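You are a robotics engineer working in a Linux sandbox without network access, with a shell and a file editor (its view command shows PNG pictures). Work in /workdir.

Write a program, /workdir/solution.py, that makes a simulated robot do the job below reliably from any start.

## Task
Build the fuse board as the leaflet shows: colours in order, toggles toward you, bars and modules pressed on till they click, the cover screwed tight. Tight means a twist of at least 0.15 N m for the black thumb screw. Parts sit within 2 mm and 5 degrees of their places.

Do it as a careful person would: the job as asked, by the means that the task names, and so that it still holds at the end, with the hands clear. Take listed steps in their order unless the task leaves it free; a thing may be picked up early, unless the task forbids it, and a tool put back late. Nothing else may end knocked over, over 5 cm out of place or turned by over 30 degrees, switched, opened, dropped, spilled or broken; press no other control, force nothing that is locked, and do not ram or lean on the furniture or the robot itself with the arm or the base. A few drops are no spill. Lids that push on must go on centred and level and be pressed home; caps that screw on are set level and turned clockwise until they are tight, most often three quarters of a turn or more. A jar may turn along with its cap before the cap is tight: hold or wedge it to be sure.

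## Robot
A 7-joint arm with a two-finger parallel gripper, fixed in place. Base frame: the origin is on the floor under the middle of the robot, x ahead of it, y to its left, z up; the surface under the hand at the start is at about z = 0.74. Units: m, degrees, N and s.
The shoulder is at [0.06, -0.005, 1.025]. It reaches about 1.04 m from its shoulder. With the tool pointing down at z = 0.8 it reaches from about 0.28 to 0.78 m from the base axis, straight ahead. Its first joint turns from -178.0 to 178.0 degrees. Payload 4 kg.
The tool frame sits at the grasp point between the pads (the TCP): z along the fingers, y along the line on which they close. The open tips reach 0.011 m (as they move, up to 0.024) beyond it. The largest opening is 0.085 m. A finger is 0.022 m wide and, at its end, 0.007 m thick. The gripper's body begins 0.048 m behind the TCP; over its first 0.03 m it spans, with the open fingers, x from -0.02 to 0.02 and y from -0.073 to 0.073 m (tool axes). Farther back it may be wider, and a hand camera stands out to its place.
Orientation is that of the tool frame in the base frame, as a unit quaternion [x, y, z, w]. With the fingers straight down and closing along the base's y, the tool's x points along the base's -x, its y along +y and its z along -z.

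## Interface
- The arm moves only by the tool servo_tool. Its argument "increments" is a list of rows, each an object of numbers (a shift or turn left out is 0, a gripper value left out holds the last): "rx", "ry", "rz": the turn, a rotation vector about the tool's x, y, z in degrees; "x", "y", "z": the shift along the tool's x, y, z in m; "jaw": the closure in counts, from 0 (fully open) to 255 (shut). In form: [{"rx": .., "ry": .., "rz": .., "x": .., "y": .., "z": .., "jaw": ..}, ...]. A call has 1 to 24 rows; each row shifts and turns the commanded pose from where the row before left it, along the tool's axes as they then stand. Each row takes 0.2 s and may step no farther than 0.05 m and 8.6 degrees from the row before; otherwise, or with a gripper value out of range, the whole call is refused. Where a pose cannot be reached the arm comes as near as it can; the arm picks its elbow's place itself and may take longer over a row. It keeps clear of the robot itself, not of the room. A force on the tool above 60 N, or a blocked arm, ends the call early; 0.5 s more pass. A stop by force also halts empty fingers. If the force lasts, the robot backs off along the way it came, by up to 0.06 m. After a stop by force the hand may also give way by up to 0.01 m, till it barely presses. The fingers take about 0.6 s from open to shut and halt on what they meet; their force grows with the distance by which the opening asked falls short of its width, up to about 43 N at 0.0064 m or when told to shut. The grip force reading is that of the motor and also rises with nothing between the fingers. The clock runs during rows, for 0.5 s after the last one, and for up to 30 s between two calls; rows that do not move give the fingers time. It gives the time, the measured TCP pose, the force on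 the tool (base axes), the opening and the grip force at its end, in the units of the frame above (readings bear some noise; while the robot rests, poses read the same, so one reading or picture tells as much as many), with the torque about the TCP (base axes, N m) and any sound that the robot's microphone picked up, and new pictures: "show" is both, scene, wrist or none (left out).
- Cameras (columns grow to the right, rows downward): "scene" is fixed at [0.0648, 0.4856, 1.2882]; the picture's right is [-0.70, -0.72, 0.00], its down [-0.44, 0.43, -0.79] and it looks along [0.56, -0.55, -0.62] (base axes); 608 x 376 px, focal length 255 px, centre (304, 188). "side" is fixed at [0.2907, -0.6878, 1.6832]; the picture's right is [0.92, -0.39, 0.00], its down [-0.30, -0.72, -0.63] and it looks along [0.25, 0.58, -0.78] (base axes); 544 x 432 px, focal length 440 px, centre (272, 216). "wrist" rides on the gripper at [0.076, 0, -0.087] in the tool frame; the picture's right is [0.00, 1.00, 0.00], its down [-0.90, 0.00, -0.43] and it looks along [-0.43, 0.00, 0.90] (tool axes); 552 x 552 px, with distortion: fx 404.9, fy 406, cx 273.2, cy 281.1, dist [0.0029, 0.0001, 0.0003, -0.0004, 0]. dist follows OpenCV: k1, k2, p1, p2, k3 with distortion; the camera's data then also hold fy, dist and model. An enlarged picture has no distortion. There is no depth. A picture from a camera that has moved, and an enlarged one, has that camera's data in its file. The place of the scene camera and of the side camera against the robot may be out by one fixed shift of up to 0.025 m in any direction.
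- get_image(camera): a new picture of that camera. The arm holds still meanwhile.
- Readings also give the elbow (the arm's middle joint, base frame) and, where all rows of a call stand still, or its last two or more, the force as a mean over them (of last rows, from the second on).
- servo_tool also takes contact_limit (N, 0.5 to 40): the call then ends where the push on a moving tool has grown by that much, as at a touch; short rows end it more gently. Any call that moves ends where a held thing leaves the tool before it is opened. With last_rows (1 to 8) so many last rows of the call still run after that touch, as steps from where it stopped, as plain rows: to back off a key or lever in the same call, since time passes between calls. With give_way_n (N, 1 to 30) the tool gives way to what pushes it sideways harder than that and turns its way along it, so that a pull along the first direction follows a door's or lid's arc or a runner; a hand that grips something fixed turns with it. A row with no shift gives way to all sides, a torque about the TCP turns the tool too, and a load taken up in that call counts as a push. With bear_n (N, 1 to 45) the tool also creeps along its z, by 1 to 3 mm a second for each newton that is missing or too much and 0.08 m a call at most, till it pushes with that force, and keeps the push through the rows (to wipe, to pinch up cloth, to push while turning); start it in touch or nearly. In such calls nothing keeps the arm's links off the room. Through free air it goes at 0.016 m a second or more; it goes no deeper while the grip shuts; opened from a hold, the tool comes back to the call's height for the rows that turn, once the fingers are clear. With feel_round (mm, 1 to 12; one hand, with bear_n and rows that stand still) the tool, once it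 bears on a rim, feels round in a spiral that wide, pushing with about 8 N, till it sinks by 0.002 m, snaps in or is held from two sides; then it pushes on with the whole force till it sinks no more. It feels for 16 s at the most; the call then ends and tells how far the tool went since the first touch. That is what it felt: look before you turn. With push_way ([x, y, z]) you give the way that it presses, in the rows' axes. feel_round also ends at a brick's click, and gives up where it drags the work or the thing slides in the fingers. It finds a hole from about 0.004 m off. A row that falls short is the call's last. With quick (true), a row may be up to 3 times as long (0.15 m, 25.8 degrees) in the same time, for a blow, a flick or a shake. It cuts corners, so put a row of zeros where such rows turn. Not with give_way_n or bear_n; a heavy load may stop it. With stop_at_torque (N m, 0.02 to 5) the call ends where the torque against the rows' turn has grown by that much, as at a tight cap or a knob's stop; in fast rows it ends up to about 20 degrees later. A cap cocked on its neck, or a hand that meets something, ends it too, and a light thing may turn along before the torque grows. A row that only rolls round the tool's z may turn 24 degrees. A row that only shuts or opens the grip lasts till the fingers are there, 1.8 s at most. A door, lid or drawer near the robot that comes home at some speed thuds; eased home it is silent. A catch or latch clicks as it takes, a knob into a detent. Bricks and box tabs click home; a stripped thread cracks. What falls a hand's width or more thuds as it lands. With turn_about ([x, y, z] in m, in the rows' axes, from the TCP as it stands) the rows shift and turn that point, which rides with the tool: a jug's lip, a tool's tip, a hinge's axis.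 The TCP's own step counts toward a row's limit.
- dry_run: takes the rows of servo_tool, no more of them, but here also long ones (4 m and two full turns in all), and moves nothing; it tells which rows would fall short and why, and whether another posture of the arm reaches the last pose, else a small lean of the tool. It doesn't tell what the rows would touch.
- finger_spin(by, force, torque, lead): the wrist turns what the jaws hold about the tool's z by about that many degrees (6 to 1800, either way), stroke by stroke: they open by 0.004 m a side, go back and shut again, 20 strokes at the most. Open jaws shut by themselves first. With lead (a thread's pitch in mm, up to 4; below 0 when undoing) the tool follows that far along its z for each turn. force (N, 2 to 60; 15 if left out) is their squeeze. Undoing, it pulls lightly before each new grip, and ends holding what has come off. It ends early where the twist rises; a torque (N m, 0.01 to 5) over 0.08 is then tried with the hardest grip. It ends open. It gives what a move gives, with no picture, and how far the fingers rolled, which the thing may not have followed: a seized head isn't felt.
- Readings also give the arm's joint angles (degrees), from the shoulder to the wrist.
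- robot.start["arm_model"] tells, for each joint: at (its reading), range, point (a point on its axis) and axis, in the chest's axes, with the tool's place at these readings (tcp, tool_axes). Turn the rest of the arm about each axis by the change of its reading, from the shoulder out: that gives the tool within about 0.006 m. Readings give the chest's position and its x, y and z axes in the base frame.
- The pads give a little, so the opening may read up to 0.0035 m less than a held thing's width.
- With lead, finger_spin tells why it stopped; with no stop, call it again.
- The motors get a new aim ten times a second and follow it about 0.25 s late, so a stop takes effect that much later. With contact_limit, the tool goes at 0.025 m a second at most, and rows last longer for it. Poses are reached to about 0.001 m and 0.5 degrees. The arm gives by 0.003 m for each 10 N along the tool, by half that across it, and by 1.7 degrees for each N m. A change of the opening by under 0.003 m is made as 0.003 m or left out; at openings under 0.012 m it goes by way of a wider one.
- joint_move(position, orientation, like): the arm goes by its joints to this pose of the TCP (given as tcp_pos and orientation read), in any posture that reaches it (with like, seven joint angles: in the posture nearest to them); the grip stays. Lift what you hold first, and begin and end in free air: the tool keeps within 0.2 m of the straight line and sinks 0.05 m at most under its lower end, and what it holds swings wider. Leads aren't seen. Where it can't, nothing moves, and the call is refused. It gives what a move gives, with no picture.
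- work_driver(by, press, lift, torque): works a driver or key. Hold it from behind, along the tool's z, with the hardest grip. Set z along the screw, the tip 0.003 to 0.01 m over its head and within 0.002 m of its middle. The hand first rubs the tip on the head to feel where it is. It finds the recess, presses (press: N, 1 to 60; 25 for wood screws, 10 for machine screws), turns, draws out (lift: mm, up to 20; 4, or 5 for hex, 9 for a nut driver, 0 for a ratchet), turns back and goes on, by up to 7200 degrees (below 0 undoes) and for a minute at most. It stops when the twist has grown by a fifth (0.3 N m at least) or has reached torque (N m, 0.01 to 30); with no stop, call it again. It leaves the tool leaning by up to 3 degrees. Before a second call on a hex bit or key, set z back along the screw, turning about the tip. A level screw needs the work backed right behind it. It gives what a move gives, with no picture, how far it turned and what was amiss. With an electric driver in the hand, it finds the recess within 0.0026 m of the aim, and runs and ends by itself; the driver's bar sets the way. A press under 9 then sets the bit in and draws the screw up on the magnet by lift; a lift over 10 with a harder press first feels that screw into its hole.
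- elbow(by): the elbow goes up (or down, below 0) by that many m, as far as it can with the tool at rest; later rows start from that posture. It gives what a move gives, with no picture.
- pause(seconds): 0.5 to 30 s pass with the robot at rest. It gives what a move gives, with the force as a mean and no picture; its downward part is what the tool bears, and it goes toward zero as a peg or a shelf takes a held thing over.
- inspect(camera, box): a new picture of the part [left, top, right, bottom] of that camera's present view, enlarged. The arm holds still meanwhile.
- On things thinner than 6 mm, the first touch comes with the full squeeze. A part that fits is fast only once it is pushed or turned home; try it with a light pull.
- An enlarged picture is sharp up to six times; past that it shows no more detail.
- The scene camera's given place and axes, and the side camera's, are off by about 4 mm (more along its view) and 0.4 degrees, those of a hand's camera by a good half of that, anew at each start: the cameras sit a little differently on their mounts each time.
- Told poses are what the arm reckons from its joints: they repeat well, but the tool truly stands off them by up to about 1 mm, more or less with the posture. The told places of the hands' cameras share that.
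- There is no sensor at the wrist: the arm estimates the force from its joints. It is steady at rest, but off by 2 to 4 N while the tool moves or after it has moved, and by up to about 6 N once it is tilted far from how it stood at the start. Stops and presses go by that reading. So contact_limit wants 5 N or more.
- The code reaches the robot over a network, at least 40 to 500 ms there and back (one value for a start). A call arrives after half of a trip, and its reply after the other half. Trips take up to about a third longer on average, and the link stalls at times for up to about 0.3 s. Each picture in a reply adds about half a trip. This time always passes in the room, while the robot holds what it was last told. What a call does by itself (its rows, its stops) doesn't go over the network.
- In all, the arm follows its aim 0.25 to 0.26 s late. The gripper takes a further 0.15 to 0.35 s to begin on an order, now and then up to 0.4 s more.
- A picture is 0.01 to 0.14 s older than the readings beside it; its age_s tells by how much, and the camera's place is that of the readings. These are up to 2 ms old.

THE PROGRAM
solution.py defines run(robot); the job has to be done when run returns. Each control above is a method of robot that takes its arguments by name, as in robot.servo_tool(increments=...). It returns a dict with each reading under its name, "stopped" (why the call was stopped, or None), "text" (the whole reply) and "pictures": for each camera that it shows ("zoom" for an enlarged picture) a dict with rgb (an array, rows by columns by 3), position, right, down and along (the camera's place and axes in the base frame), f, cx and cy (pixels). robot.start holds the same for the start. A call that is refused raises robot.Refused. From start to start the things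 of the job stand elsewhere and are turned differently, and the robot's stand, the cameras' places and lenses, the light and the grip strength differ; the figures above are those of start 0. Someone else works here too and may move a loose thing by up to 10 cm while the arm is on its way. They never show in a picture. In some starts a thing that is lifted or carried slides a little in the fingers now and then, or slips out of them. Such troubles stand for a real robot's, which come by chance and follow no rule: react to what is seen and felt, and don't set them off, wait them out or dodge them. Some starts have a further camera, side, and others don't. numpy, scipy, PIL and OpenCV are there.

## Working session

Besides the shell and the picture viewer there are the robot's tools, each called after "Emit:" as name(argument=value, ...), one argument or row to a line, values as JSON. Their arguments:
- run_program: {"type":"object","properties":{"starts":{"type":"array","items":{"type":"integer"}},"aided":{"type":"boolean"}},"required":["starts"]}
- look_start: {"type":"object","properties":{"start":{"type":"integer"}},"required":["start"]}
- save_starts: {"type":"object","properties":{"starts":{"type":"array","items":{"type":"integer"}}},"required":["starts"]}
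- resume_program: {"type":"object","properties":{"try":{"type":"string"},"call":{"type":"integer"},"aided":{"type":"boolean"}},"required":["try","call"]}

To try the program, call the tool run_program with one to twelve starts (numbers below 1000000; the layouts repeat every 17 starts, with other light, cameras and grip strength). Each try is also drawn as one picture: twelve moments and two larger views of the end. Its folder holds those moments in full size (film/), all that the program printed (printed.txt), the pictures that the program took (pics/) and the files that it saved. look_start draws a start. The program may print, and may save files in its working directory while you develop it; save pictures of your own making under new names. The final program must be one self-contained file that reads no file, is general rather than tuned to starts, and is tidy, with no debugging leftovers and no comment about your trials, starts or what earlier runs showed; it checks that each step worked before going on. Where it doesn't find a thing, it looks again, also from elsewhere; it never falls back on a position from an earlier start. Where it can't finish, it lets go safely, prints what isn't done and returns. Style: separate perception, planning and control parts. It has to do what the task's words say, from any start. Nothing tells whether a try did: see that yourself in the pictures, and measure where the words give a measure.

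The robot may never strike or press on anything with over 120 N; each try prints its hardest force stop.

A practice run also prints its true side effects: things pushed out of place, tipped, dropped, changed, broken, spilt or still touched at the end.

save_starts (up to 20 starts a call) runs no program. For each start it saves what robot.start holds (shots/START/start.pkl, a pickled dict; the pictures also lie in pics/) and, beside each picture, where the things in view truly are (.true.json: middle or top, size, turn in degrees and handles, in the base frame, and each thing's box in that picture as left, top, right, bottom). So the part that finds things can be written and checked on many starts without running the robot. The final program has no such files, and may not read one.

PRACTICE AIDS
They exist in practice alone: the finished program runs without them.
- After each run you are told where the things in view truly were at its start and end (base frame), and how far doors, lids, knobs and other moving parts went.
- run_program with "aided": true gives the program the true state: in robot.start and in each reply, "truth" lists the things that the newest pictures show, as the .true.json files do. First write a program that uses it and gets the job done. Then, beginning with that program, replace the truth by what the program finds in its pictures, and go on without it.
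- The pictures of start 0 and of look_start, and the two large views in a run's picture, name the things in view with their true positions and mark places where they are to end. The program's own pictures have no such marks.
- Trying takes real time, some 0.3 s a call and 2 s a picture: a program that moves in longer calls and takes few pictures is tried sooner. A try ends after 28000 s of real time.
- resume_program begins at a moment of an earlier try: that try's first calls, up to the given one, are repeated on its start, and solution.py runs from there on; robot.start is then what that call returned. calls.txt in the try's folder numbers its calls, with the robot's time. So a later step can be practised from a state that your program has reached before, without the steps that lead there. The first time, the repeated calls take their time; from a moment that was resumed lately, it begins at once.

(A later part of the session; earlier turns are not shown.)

```bash
cd /workdir && wc -l src/* dev/*.py && cat mk.sh && cat src/a_geometry.py src/b_parts.py
```

```text
   297 src/a_geometry.py
   247 src/b_parts.py
   116 src/c_arm.py
   454 src/d_vision.py
   308 src/e_scene.py
   424 src/f_plan.py
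   160 src/g_control.py
   505 src/h_job.py
    60 dev/base.py
    53 dev/base2.py
    28 dev/e1.py
    41 dev/e2.py
     5 dev/ed.py
    89 dev/hooks.py
    14 dev/ins.py
    31 dev/lib.py
    24 dev/m_case.py
    17 dev/m_fing.py
    17 dev/m_fing2.py
     8 dev/m_leaf.py
    21 dev/m_mod.py
    24 dev/m_rect.py
    44 dev/m_rest.py
    74 dev/m_rest2.py
    25 dev/m_rest3.py
    38 dev/m_tray.py
    88 dev/mfit.py
    13 dev/mont.py
     8 dev/show.py
    11 dev/t1.py
    32 dev/t2.py
    10 dev/t_list.py
    38 dev/t_plan.py
    13 dev/t_q.py
    27 dev/t_survey.py
    40 dev/tri.py
     4 dev/x1.py
    15 dev/x2.py
    22 dev/x3.py
  3445 total
#!/bin/bash
# dev build: mk.sh [extra files]; final build: mk.sh final
cd /workdir
if [ "$1" = final ]; then cat src/*.py > solution.py; else cat src/*.py dev/hooks.py "$@" > solution.py; fi
python -m pyflakes solution.py 2>/dev/null | grep -v -e redefinition -e "imported but unused" | head; python -m py_compile solution.py
import collections
import contextlib
import functools
import itertools
import math

import cv2
import numpy as np
from scipy import ndimage
from scipy.spatial import ConvexHull
from scipy.spatial.transform import Rotation

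MM = 0.001
X, Y, Z = np.eye(3)
TABLE_Z = 0.74


# ======================================================================================
# Geometry: poses are 4 x 4 matrices, shapes are unions of convex solids
# ======================================================================================

def pose(position=(0, 0, 0), rotation=None):
    out = np.eye(4)
    out[:3, 3] = position
    if rotation is not None:
        out[:3, :3] = rotation
    return out


def turn(axis, degrees):
    return Rotation.from_rotvec(np.asarray(axis, float) * math.radians(degrees)).as_matrix()


def turned(axis, degrees):
    return pose(rotation=turn(axis, degrees))


def shift_mm(x=0.0, y=0.0, z=0.0):
    return pose((x * MM, y * MM, z * MM))


def raised(frame, height):
    return pose((0, 0, height)) @ frame


def inverse(frame):
    return pose(-frame[:3, :3].T @ frame[:3, 3], frame[:3, :3].T)


def carry(frame, points):
    return np.asarray(points) @ frame[:3, :3].T + frame[:3, 3]


def rotvec(rotation):
    return Rotation.from_matrix(rotation).as_rotvec()


def twist(frame):
    """Shift and rotation vector of a pose, as six numbers."""
    return np.r_[frame[:3, 3], rotvec(frame[:3, :3])]


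def untwist(six):
    return pose(six[:3], Rotation.from_rotvec(six[3:]).as_matrix())


def gap(a, b, point=(0, 0, 0)):
    """How far two poses of one body are apart: metres at a point of the body, and degrees."""
    return (float(np.linalg.norm(carry(a, point) - carry(b, point))),
            math.degrees(np.linalg.norm(rotvec(a[:3, :3].T @ b[:3, :3]))))


def unit(vector):
    return vector / np.maximum(np.linalg.norm(vector, axis=-1, keepdims=True), 1e-12)


def heading(vector):
    return math.degrees(math.atan2(vector[1], vector[0]))


def angle_between(a, b):
    return math.degrees(math.acos(np.clip(unit(a) @ unit(b), -1, 1)))


def wrap(degrees):
    return (degrees + 180) % 360 - 180


class Solid:
    """A convex body of one colour, from its corners in mm. Paint is a solid too thin to touch."""

    def __init__(self, corners_mm, colour, paint=False):
        self.corners = np.array(corners_mm, float) * MM
        self.colour, self.paint = colour, paint
        hull = ConvexHull(self.corners)
        keys = np.round(hull.equations * (1e4, 1e4, 1e4, 1e6)) + 0.0
        _, first, face = np.unique(keys, axis=0, return_index=True, return_inverse=True)
        face = face.ravel()
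        self.planes = hull.equations[first]
        self.triangles = [(corner, face[k]) for k, corner in enumerate(hull.simplices)]
        self.edges = [(*np.delete(hull.simplices[k], j), face[k], face[other])
                      for k in range(len(face)) for j, other in enumerate(hull.neighbors[k])
                      if face[k] < face[other]]
        self.low, self.high = self.corners.min(0), self.corners.max(0)

    def holds(self, points):
        return (points @ self.planes[:, :3].T + self.planes[:, 3]).max(-1) < 0


def block(x, y, z, colour, bevel=0.0):
    """A box over the ranges x, y and z; a single number means that far to either side of zero."""
    ranges = np.array([(-r, r) if np.isscalar(r) else r for r in (x, y, z)], float)
    middle, half = ranges.mean(1), abs(ranges[:, 1] - ranges[:, 0]) / 2
    signs = np.array(list(itertools.product((-1, 1), repeat=3)))
    insets = (1 - np.eye(3)) * bevel if bevel else np.zeros((1, 3))
    return Solid([middle + sign * (half - inset) for sign in signs for inset in insets], colour)


def patch(x, y, z, colour):
    """Paint over the ranges x and y, on a level face at height z."""
    solid = block(x, y, (z - 0.05, z + 0.05), colour)
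    solid.paint = True
    return solid


def prism(outline, axis, ends, colour):
    """An outline in the two other coordinates, drawn out along axis 0, 1 or 2."""
    return Solid([np.insert(np.array(p, float), axis, end) for p in outline for end in ends], colour)


def lathe(centre, axis, profile, colour, sides=16, paint=False):
    """A body of revolution from (radius, place along the axis) pairs."""
    ring = [(math.cos(a), math.sin(a)) for a in np.arange(sides) * 2 * math.pi / sides]
    return Solid([np.insert(np.add(centre, np.multiply(radius, spoke)), axis, place)
                  for radius, place in profile for spoke in ring], colour, paint)


def disc(centre, axis, place, radius, colour):
    return lathe(centre, axis, [(radius, place - 0.05), (radius, place + 0.05)], colour, paint=True)


class Shape:
    """A rigid thing: its solids, the boxes that bound them, and points on its edges and faces."""

    def __init__(self, solids, spacing=2 * MM):
        self.solids, self.spacing = solids, spacing
        self.bodies = [s for s in solids if not s.paint]
        self.corners = np.vstack([s.corners for s in self.bodies])
        self.middle = (self.corners.min(0) + self.corners.max(0)) / 2
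        self.hull = self.corners[ConvexHull(self.corners).vertices]
        self.radius = np.linalg.norm(self.corners - self.middle, axis=1).max()
        self.boxes = Boxes(np.array([(s.low + s.high) / 2 for s in self.bodies]),
                           np.tile(np.eye(3), (len(self.bodies), 1, 1)),
                           np.array([(s.high - s.low) / 2 for s in self.bodies]))
        low, high = self.corners.min(0), self.corners.max(0)
        self.outline = Boxes(self.middle[None], np.eye(3)[None], (high - low)[None] / 2)
        filling = np.random.default_rng(0).uniform(low, high, (1000, 3))
        self.filling = filling[self.holds(filling)]
        self._sample_edges()

    def holds(self, points):
        inside = np.zeros(points.shape[:-1], bool)
        for solid in self.bodies:
            near = ((points > solid.low) & (points < solid.high)).all(-1)
            inside[near] |= solid.holds(points[near])
        return inside

    def _sample_edges(self):
        """Keeps the edges that show on the union: not buried ones, nor seams in a flat face."""
        rows = []
        for index, solid in enumerate(self.solids):
            for i, j, f, g in solid.edges:
                a, b = solid.corners[i], solid.corners[j]
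                length = np.linalg.norm(b - a)
                if length < 0.7 * MM:
                    continue
                count = max(1, round(length / (self.spacing / 2 if solid.paint else self.spacing)))
                for t in (np.arange(count) + 0.5) / count:
                    rows.append((*(a + t * (b - a)), *((b - a) / length), *solid.planes[f, :3],
                                 *solid.planes[g, :3], index, i, j, t))
        rows = np.array(rows)
        points, along, first = rows[:, :3], rows[:, 3:6], rows[:, 6:9]
        angles = (np.arange(16) + 0.5) * math.pi / 8
        ring = (np.cos(angles)[:, None] * first[:, None]
                + np.sin(angles)[:, None] * np.cross(along, first)[:, None])
        buried = self.holds(points[:, None] + 0.2 * MM * ring).sum(1)
        paint = np.array([s.paint for s in self.solids])[rows[:, 12].astype(int)]
        rows = rows[np.where(paint, ~self.holds(points) & (buried < 14), (buried != 8) & (buried < 14))]
        self.edge_points, self.edge_along = rows[:, :3], rows[:, 3:6]
        self.edge_normals = rows[:, 6:12].reshape(-1, 2, 3)
        self.edge_owner = rows[:, 12].astype(int)
        self.edge_source = rows[:, 13:]
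        self.edge_sharp = (self.edge_normals[:, 0] * self.edge_normals[:, 1]).sum(1) < 0.75

    def hides(self, eye, points):
        """Which points this shape hides from the eye (all in the shape's frame)."""
        hidden = np.zeros(len(points), bool)
        rays = points - eye
        reach = 1 - 0.3 * MM / np.linalg.norm(rays, axis=1)
        for solid, crossed in zip(self.bodies, self.boxes.crossed(eye, rays, reach).T):
            if crossed.any():
                hidden[crossed] |= ray_hits(solid.planes, eye, rays[crossed], reach[crossed])
        return hidden


def ray_hits(planes, eye, rays, reach):
    """Whether rays from the eye pass through a convex body before the fraction `reach` of them."""
    rate = rays @ planes[:, :3].T
    rate = np.where(abs(rate) < 1e-12, 1e-12, rate)
    cut = -(planes[:, :3] @ eye + planes[:, 3] + 0.02 * MM) / rate
    enter = np.where(rate < 0, cut, 0).max(1)
    leave = np.where(rate > 0, cut, np.inf).min(1)
    return (enter < leave) & (enter < reach)


class Boxes:
    """A set of oriented boxes: centres, axes (as columns) and half sizes."""

    def __init__(self, centres, axes, halves):
        self.centres, self.axes, self.halves = centres, axes, halves

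    def __len__(self):
        return len(self.centres)

    def __getitem__(self, chosen):
        return Boxes(self.centres[chosen], self.axes[chosen], self.halves[chosen])

    def __add__(self, other):
        return Boxes(*(np.concatenate([getattr(self, field), getattr(other, field)])
                       for field in ("centres", "axes", "halves")))

    @staticmethod
    def none():
        return Boxes(np.zeros((0, 3)), np.zeros((0, 3, 3)), np.zeros((0, 3)))

    def at(self, frame):
        return Boxes(carry(frame, self.centres), frame[:3, :3] @ self.axes, self.halves)

    def grown(self, margin):
        return Boxes(self.centres, self.axes, self.halves + margin)

    def extents(self):
        return (abs(self.axes) @ self.halves[..., None])[..., 0]

    def lowest(self):
        return (self.centres - self.extents())[:, 2].min()

    def crossed(self, eye, rays, reach):
        """For each ray and box, whether the ray enters the box before the fraction `reach` of it."""
        start = np.einsum("bi,bij->bj", eye - self.centres, self.axes)
        rate = (rays @ self.axes.transpose(1, 0, 2).reshape(3, -1)).reshape(len(rays), len(self), 3)
        rate = np.where(abs(rate) < 1e-12, 1e-12, rate)
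        middle, span = -start / rate, self.halves / abs(rate)
        enter, leave = (middle - span).max(2), (middle + span).min(2)
        return (enter < leave) & (leave > 0) & (enter < reach[:, None])

    def clearance(self, frames, others, most=0.02):
        """For each frame, the least gap (up to `most`) between these boxes there and the others."""
        frames = np.asarray(frames).reshape(-1, 4, 4)
        least = np.full(len(frames), most)
        if not len(others) or not len(self) or not len(frames):
            return least
        if len(frames) > 400:
            return np.concatenate([self.clearance(frames[k:k + 400], others, most) for k in range(0, len(frames), 400)])
        centres = np.einsum("fij,bj->fbi", frames[:, :3, :3], self.centres) + frames[:, None, :3, 3]
        axes = frames[:, None, :3, :3] @ self.axes
        extents = (abs(axes) @ self.halves[..., None])[..., 0] + most
        spans = others.extents()
        close = ((others.centres + spans > (centres - extents).min((0, 1)))
                 & (others.centres - spans < (centres + extents).max((0, 1)))).all(1)
        others, spans = others[close], spans[close]
        near = np.ones((len(frames), len(self), len(others)), bool)
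        for k in range(3):
            near &= abs(centres[..., k, None] - others.centres[:, k]) < extents[..., k, None] + spans[:, k]
        f, b, o = np.nonzero(near)
        np.minimum.at(least, f, box_gaps(centres[f, b], axes[f, b], self.halves[b],
                                         others.centres[o], others.axes[o], others.halves[o]))
        return least


def box_gaps(centre_a, axes_a, half_a, centre_b, axes_b, half_b):
    """The widest gap between pairs of boxes along their separating axes; negative if they overlap."""
    rotation = axes_a.transpose(0, 2, 1) @ axes_b
    size = abs(rotation)
    offset = np.einsum("nij,ni->nj", axes_a, centre_b - centre_a)
    widest = np.maximum(
        (abs(offset) - half_a - np.einsum("nij,nj->ni", size, half_b)).max(1, initial=-1),
        (abs(np.einsum("nij,ni->nj", rotation, offset)) - half_b
         - np.einsum("nij,ni->nj", size, half_a)).max(1, initial=-1))
    for i, j in itertools.product(range(3), repeat=2):
        i1, i2, j1, j2 = (i + 1) % 3, (i + 2) % 3, (j + 1) % 3, (j + 2) % 3
        length = np.sqrt(np.maximum(1 - rotation[:, i, j] ** 2, 1e-9))
        apart = (abs(offset[:, i2] * rotation[:, i1, j] - offset[:, i1] * rotation[:, i2, j])
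                 - half_a[:, i1] * size[:, i2, j] - half_a[:, i2] * size[:, i1, j]
                 - half_b[:, j1] * size[:, i, j2] - half_b[:, j2] * size[:, i, j1])
        widest = np.maximum(widest, np.where(length > 0.02, apart / length, -1))
    return widest


# ======================================================================================
# The kit, in mm. Each part's z points up as it is fitted, and its y to the rear of the case
# ======================================================================================

SIDES = (-1, 1)
PITCH = 18
RAIL_Y = -22
FLOOR_Z = 23.5
WALL_Z = 54
NOTCH_X = (-90, -30, 30, 90)
POST_X = 123
KNOB_TOP = 17.5 * MM
KNOB_WIDTH = 25.4 * MM
THREAD_PITCH = 0.8 * MM


def frustum(levels, colour, x=0.0, y=0.0):
    """Rectangles about one upright axis, given as (half length, half width, height)."""
    return Solid([(x + i * a, y + j * b, z) for a, b, z in levels for i in SIDES for j in SIDES], colour)


def fence(x, y, half_x, half_y, thick, z, colour):
    return ([block((x - half_x, x + half_x), (y + s * (half_y - thick), y + s * half_y), z, colour) for s in SIDES]
            + [block((x + s * (half_x - thick), x + s * half_x), (y - half_y + thick, y + half_y - thick), z, colour)
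               for s in SIDES])


def case_shape():
    solids = [block(146, 96, (0, 20), "wood", bevel=1.5), block(137, 84, (20, FLOOR_Z), "white"),
              block(137, (-84, -81), (FLOOR_Z, WALL_Z), "white"), block(134, (81, 84), (FLOOR_Z, 32), "white"),
              block(108, (RAIL_Y - 13.5, RAIL_Y + 13.5), (FLOOR_Z, 24.5), "steel")]
    stops = [-134] + [x + s * 11 for x in NOTCH_X for s in SIDES] + [134]
    solids += [block(stops[k:k + 2], (81, 84), (32, WALL_Z), "white") for k in range(0, 10, 2)]
    for s, label in zip(SIDES, ("blue", "green")):
        solids += [block((s * 134, s * 137), (-81, 84), (FLOOR_Z, WALL_Z), "white"),
                   block((s * 12, s * 100), (42, 56), (FLOOR_Z, 33), "white"),
                   disc((s * 24, 49), 2, 33, 3.05, "black"), disc((s * 88, 49), 2, 33, 3.05, "black"),
                   patch((s * 50.5, s * 61.5), (27.5, 38.5), FLOOR_Z, label),
                   block(108, (RAIL_Y + s * 12.7, RAIL_Y + s * 17.5), (29.5, 30.5), "steel"),
                   prism([(s * 108.4, FLOOR_Z), (s * 114.2, FLOOR_Z), (s * 114.2, 43.5), (s * 112.3, 45.5),
                          (s * 110.3, 45.5), (s * 108.4, 43.5)], 1, (RAIL_Y - 22, RAIL_Y + 22), "black"),
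                   lathe((s * POST_X, RAIL_Y), 2, [(6.5, FLOOR_Z), (6.5, 88)], "white", sides=20),
                   disc((s * POST_X, RAIL_Y), 2, 88, 4.15, "brass"),
                   disc((s * POST_X, RAIL_Y), 2, 88.05, 2.75, "black")]
    return Shape(solids, 3 * MM)


def cover_shape():
    top = (34, 36.6)
    solids = fence(0, 0, 137, 84, 3, (0, 34), "white")
    solids += [block(137, (-84, RAIL_Y - 23.3), top, "white"), block(137, (RAIL_Y + 23.3, 84), top, "white"),
               frustum([(45, 7, 36.6), (45, 7, 52.6), (43, 5, 54.6)], "grey", y=25)]
    for s in SIDES:
        solids += [block((s * 108.8, s * 137), (RAIL_Y - 23.3, RAIL_Y + 23.3), top, "white"),
                   disc((s * POST_X, RAIL_Y), 2, 36.6, 3.1, "black")]
    return Shape(solids, 3 * MM)


def housing(half_width, half_length, colour):
    """What breakers and blanks share: two feet astride the rail, the shoulders and the nose."""
    foot, middle = (half_length - 17.9) / 2, (half_length + 17.9) / 2
    nose = [(s * y, z) for s in SIDES for y, z in ((22.5, 42), (22.5, 68), (20.6, 70))]
    return [block(half_width, half_length, (6, 42), colour), prism(nose, 0, (-half_width, half_width), colour)] + [
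        frustum([(half_width - 1.2, foot - 1.8, 0), (half_width, foot, 2.7), (half_width, foot, 6)], colour, y=s * middle)
        for s in SIDES]


def module_shape(poles):
    half = poles * PITCH / 2 - 0.2
    solids = housing(half, 41, "white")
    solids += [prism([(-17, 70), (-3, 70), (-11, 78), (-15.5, 77)], 0, (2.2 - half, half - 2.2), "own"),
               patch(half - 1, (12.5, 20), 70, "own")]
    for x in (np.arange(poles) - (poles - 1) / 2) * PITCH:
        solids += [patch((x - 4.5, x + 4.5), (-35.3, -30.7), 42, "black"), disc((x, 32.7), 2, 42.5, 3.1, "steel")]
    return Shape(solids)


def entry_shape():
    solids = [block(10.65, 1.85, (3.2, 25.7), "black")]
    for s in SIDES:
        solids += [prism([(s * 1.85, 25.7), (s * 7, 25.7), (s * 7, 0), (s * 3.6, 0), (s * 1.85, 3.1)], 0, (-15, 15), "black"),
                   disc((0, 13.7), 1, s * 7.2, 7.4, "black")]
    return Shape(solids, 1.2 * MM)


def bar_shape():
    solids = [block(42, 7, (0, 15), "own", bevel=1), block(38.5, 3.65, (14, 21.6), "brass")]
    solids += [lathe((s * 32, 0), 2, [(2.95, 0), (2.95, -6.2), (1.7, -8)], "own", sides=12) for s in SIDES]
    solids += [lathe((11 * k, 0), 2, [(2.5, 21.6), (2.5, 23.2)], "steel", sides=10) for k in range(-3, 4)]
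    return Shape(solids)


def comb_shape():
    teeth = [frustum([(4, 1.7, 0), (4, 1.7, -5.8), (2.4, 0.5, -8.7)], "copper", x=k * PITCH) for k in range(-3, 4)]
    return Shape([block(62.8, 4.8, (0, 7), "red"), block(15, 4.8, (7, 20), "red")] + teeth)


def screw_shape():
    return Shape([lathe((0, 0), 2, [(11.3, 5), (12.7, 5.8), (12.7, 15.7), (11.5, 17.5)], "black", sides=24),
                  lathe((0, 0), 2, [(4.3, 0), (4.3, 5)], "steel", sides=12),
                  lathe((0, 0), 2, [(2.45, 0), (2.45, -13.3)], "steel", sides=10)], 1.5 * MM)


MODULE_NESTS = ([(47 * (k - 2.5), 0, 1) for k in range(6)]
                + [(92.5, 114, 1), (36.5, 114, 1), (-31.5, 114, 2), (-105.5, 114, 2)])
ENTRY_NESTS = (-96, -32, 32, 96)


def module_tray_shape():
    solids = [block(142, (-113, 161), (0, 9), "wood")]
    for x, y, poles in MODULE_NESTS:
        half, span = poles * PITCH / 2 + 0.7, (y - 17, y + 17)
        solids += [block((x + s * half, x + s * (half + 6)), span, (9, 26), "wood") for s in SIDES]
        solids.append(block((x - half, x + half), span, (9, 15), "wood"))
    solids += fence(-56, -86, 65, 9, 6, (9, 16), "wood")
    for x in (52.5, 112.5):
        solids += fence(x, -86, 9, 9, 6, (9, 22.5), "wood")
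    return Shape(solids, 4 * MM)


def cover_tray_shape():
    solids = [block(142, (-67, 217), (0, 9), "wood")]
    for x in ENTRY_NESTS:
        solids += fence(x, 0, 20.8, 12.7, 5, (9, 13.5), "wood")
    for s in SIDES:
        solids += fence(s * 64, -47.8, 41.8, 9.7, 6, (9, 17.5), "wood")
    return Shape(solids, 4 * MM)


def leaflet_shape():
    slices = [(z, z * 0.33) for z in np.linspace(0, 295, 7)]
    return Shape([prism([(y0, z0), (200 - y0, z0), (y1, z1), (200 - y1, z1)], 0, (-212.5, 212.5), "white")
                  for (z0, y0), (z1, y1) in zip(slices, slices[1:])], 6 * MM)


class Kind:
    """A sort of thing: its shape, the colour of its marked faces and the turns that leave it alike."""

    def __init__(self, name, shape, colour=None, symmetry=1):
        self.name, self.shape, self.colour = name, shape, colour
        self.symmetries = [turned(Z, 360 * k / symmetry) for k in range(symmetry)]
        self.round = symmetry > 2

    def nearest(self, frame, other):
        """Of the poses that look like `frame`, the one turned least from `other`."""
        return max((frame @ s for s in self.symmetries), key=lambda f: np.sum(f[:3, :3] * other[:3, :3]))

    def gap(self, a, b):
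        distance = gap(a, b, self.shape.middle)[0]
        return distance, angle_between(a[:3, 2], b[:3, 2]) if self.round else gap(self.nearest(a, b), b)[1]


class Thing:
    """One thing on the table, with its last known pose. Once it has a seat, it moves with the seat's base."""

    def __init__(self, kind, frame=None):
        self.kind, self.shape, self._pose = kind, kind.shape, frame
        self.seat = self.last_seen = None

    @property
    def frame(self):
        base = np.eye(4) if self.seat is None else self.seat.base.frame
        return None if base is None or self._pose is None else base @ self._pose

    @frame.setter
    def frame(self, frame):
        self._pose = frame if self.seat is None else inverse(self.seat.base.frame) @ frame

    @property
    def middle(self):
        return carry(self.frame, self.shape.middle)

    @property
    def boxes(self):
        return self.shape.boxes.at(self.frame)

    def settle(self, seat, place):
        self.seat, self._pose = seat, place

    def lose(self):
        self.last_seen = self.middle
        self.seat = self._pose = None


CASE = Kind("case", case_shape())
COVER = Kind("cover", cover_shape())
MODULE_TRAY = Kind("module tray", module_tray_shape())
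COVER_TRAY = Kind("cover tray", cover_tray_shape())
LEAFLET = Kind("leaflet", leaflet_shape())
ONE_POLE, TWO_POLE, BAR = module_shape(1), module_shape(2), bar_shape()
BARS = [Kind(colour + " bar", BAR, colour, symmetry=2) for colour in ("blue", "green")]
MODULES = [Kind("red isolator", TWO_POLE, "red"), Kind("teal leakage module", TWO_POLE, "teal")] + [
    Kind(colour + " breaker", ONE_POLE, colour) for colour in ("black", "yellow", "blue", "orange", "purple", "green")]
BLANK = Kind("blank", Shape(housing(8.8, 27, "grey")), symmetry=2)
ENTRY = Kind("cable entry", entry_shape(), symmetry=2)
COMB = Kind("comb", comb_shape(), symmetry=2)
SCREW = Kind("thumb screw", screw_shape(), symmetry=24)
SPOT = Kind("spot", Shape([block(125, 125, (0, 60), "anything")], 0.1))


class Seat:
    """Where a part belongs on another thing, and how it goes in.

    It may meet something from `depth` above home on, and slides freely to below `catch`; there a
    push of `force` clicks it home. `upright` is how much it matters that the hand stands straight."""

    def __init__(self, base, kind, place_mm, depth_mm, catch_mm, force=0, upright=0.5):
        self.base, self.kind, self.place = base, kind, shift_mm(*place_mm)
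        self.depth, self.catch, self.force, self.upright = depth_mm * MM, catch_mm * MM, force, upright

    @property
    def frame(self):
        return self.base.frame @ self.place

    def holds(self, place, leeway):
        """Whether a part at this pose on the base sits right, within a share of 2 mm and 5 degrees.

        A screw only has to stand in its hole."""
        distance, angle = self.kind.gap(place, self.place)
        if self.kind is SCREW:
            return np.linalg.norm((place - self.place)[:2, 3]) < 2 * MM * leeway and (place - self.place)[2, 3] < self.catch
        return distance < 2 * MM * leeway and angle < 5 * leeway

    def twins(self):
        """The poses in which the part looks right here, in the frame of the base."""
        return [self.place @ twin for twin in self.kind.symmetries[::3 if self.kind.round else 1]]


def leaflet_seats(case):
    """The seats in the case, in the leaflet's order."""
    seats = [Seat(case, kind, (x, 49, 33), 8, 3, force=26) for kind, x in zip(BARS, (-56, 56))]
    seats += [Seat(case, ENTRY, (x, 82.5, 27.8), 26.2, 2, upright=4) for x in NOTCH_X]
    left = -108
    for kind in MODULES + [BLANK] * 2:
        width = PITCH * (2 if kind.shape is TWO_POLE else 1)
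        seats.append(Seat(case, kind, (left + width / 2, RAIL_Y, 24.5), 70, 7.5, force=28, upright=6))
        left += width
    seats += [Seat(case, COMB, (9, RAIL_Y - 33, 66.5), 8.7, 3, force=24, upright=6),
              Seat(case, COVER, (0, 0, WALL_Z), 48, 2)]
    return seats + [Seat(case, SCREW, (s * POST_X, RAIL_Y, WALL_Z + 36.6), 13.3, 7.3, upright=1.5) for s in SIDES]


def comb_stand(module_tray):
    """The slot in the tray that holds the comb upright."""
    return Seat(module_tray, COMB, (-56, -86, 18), 7, 3)
```

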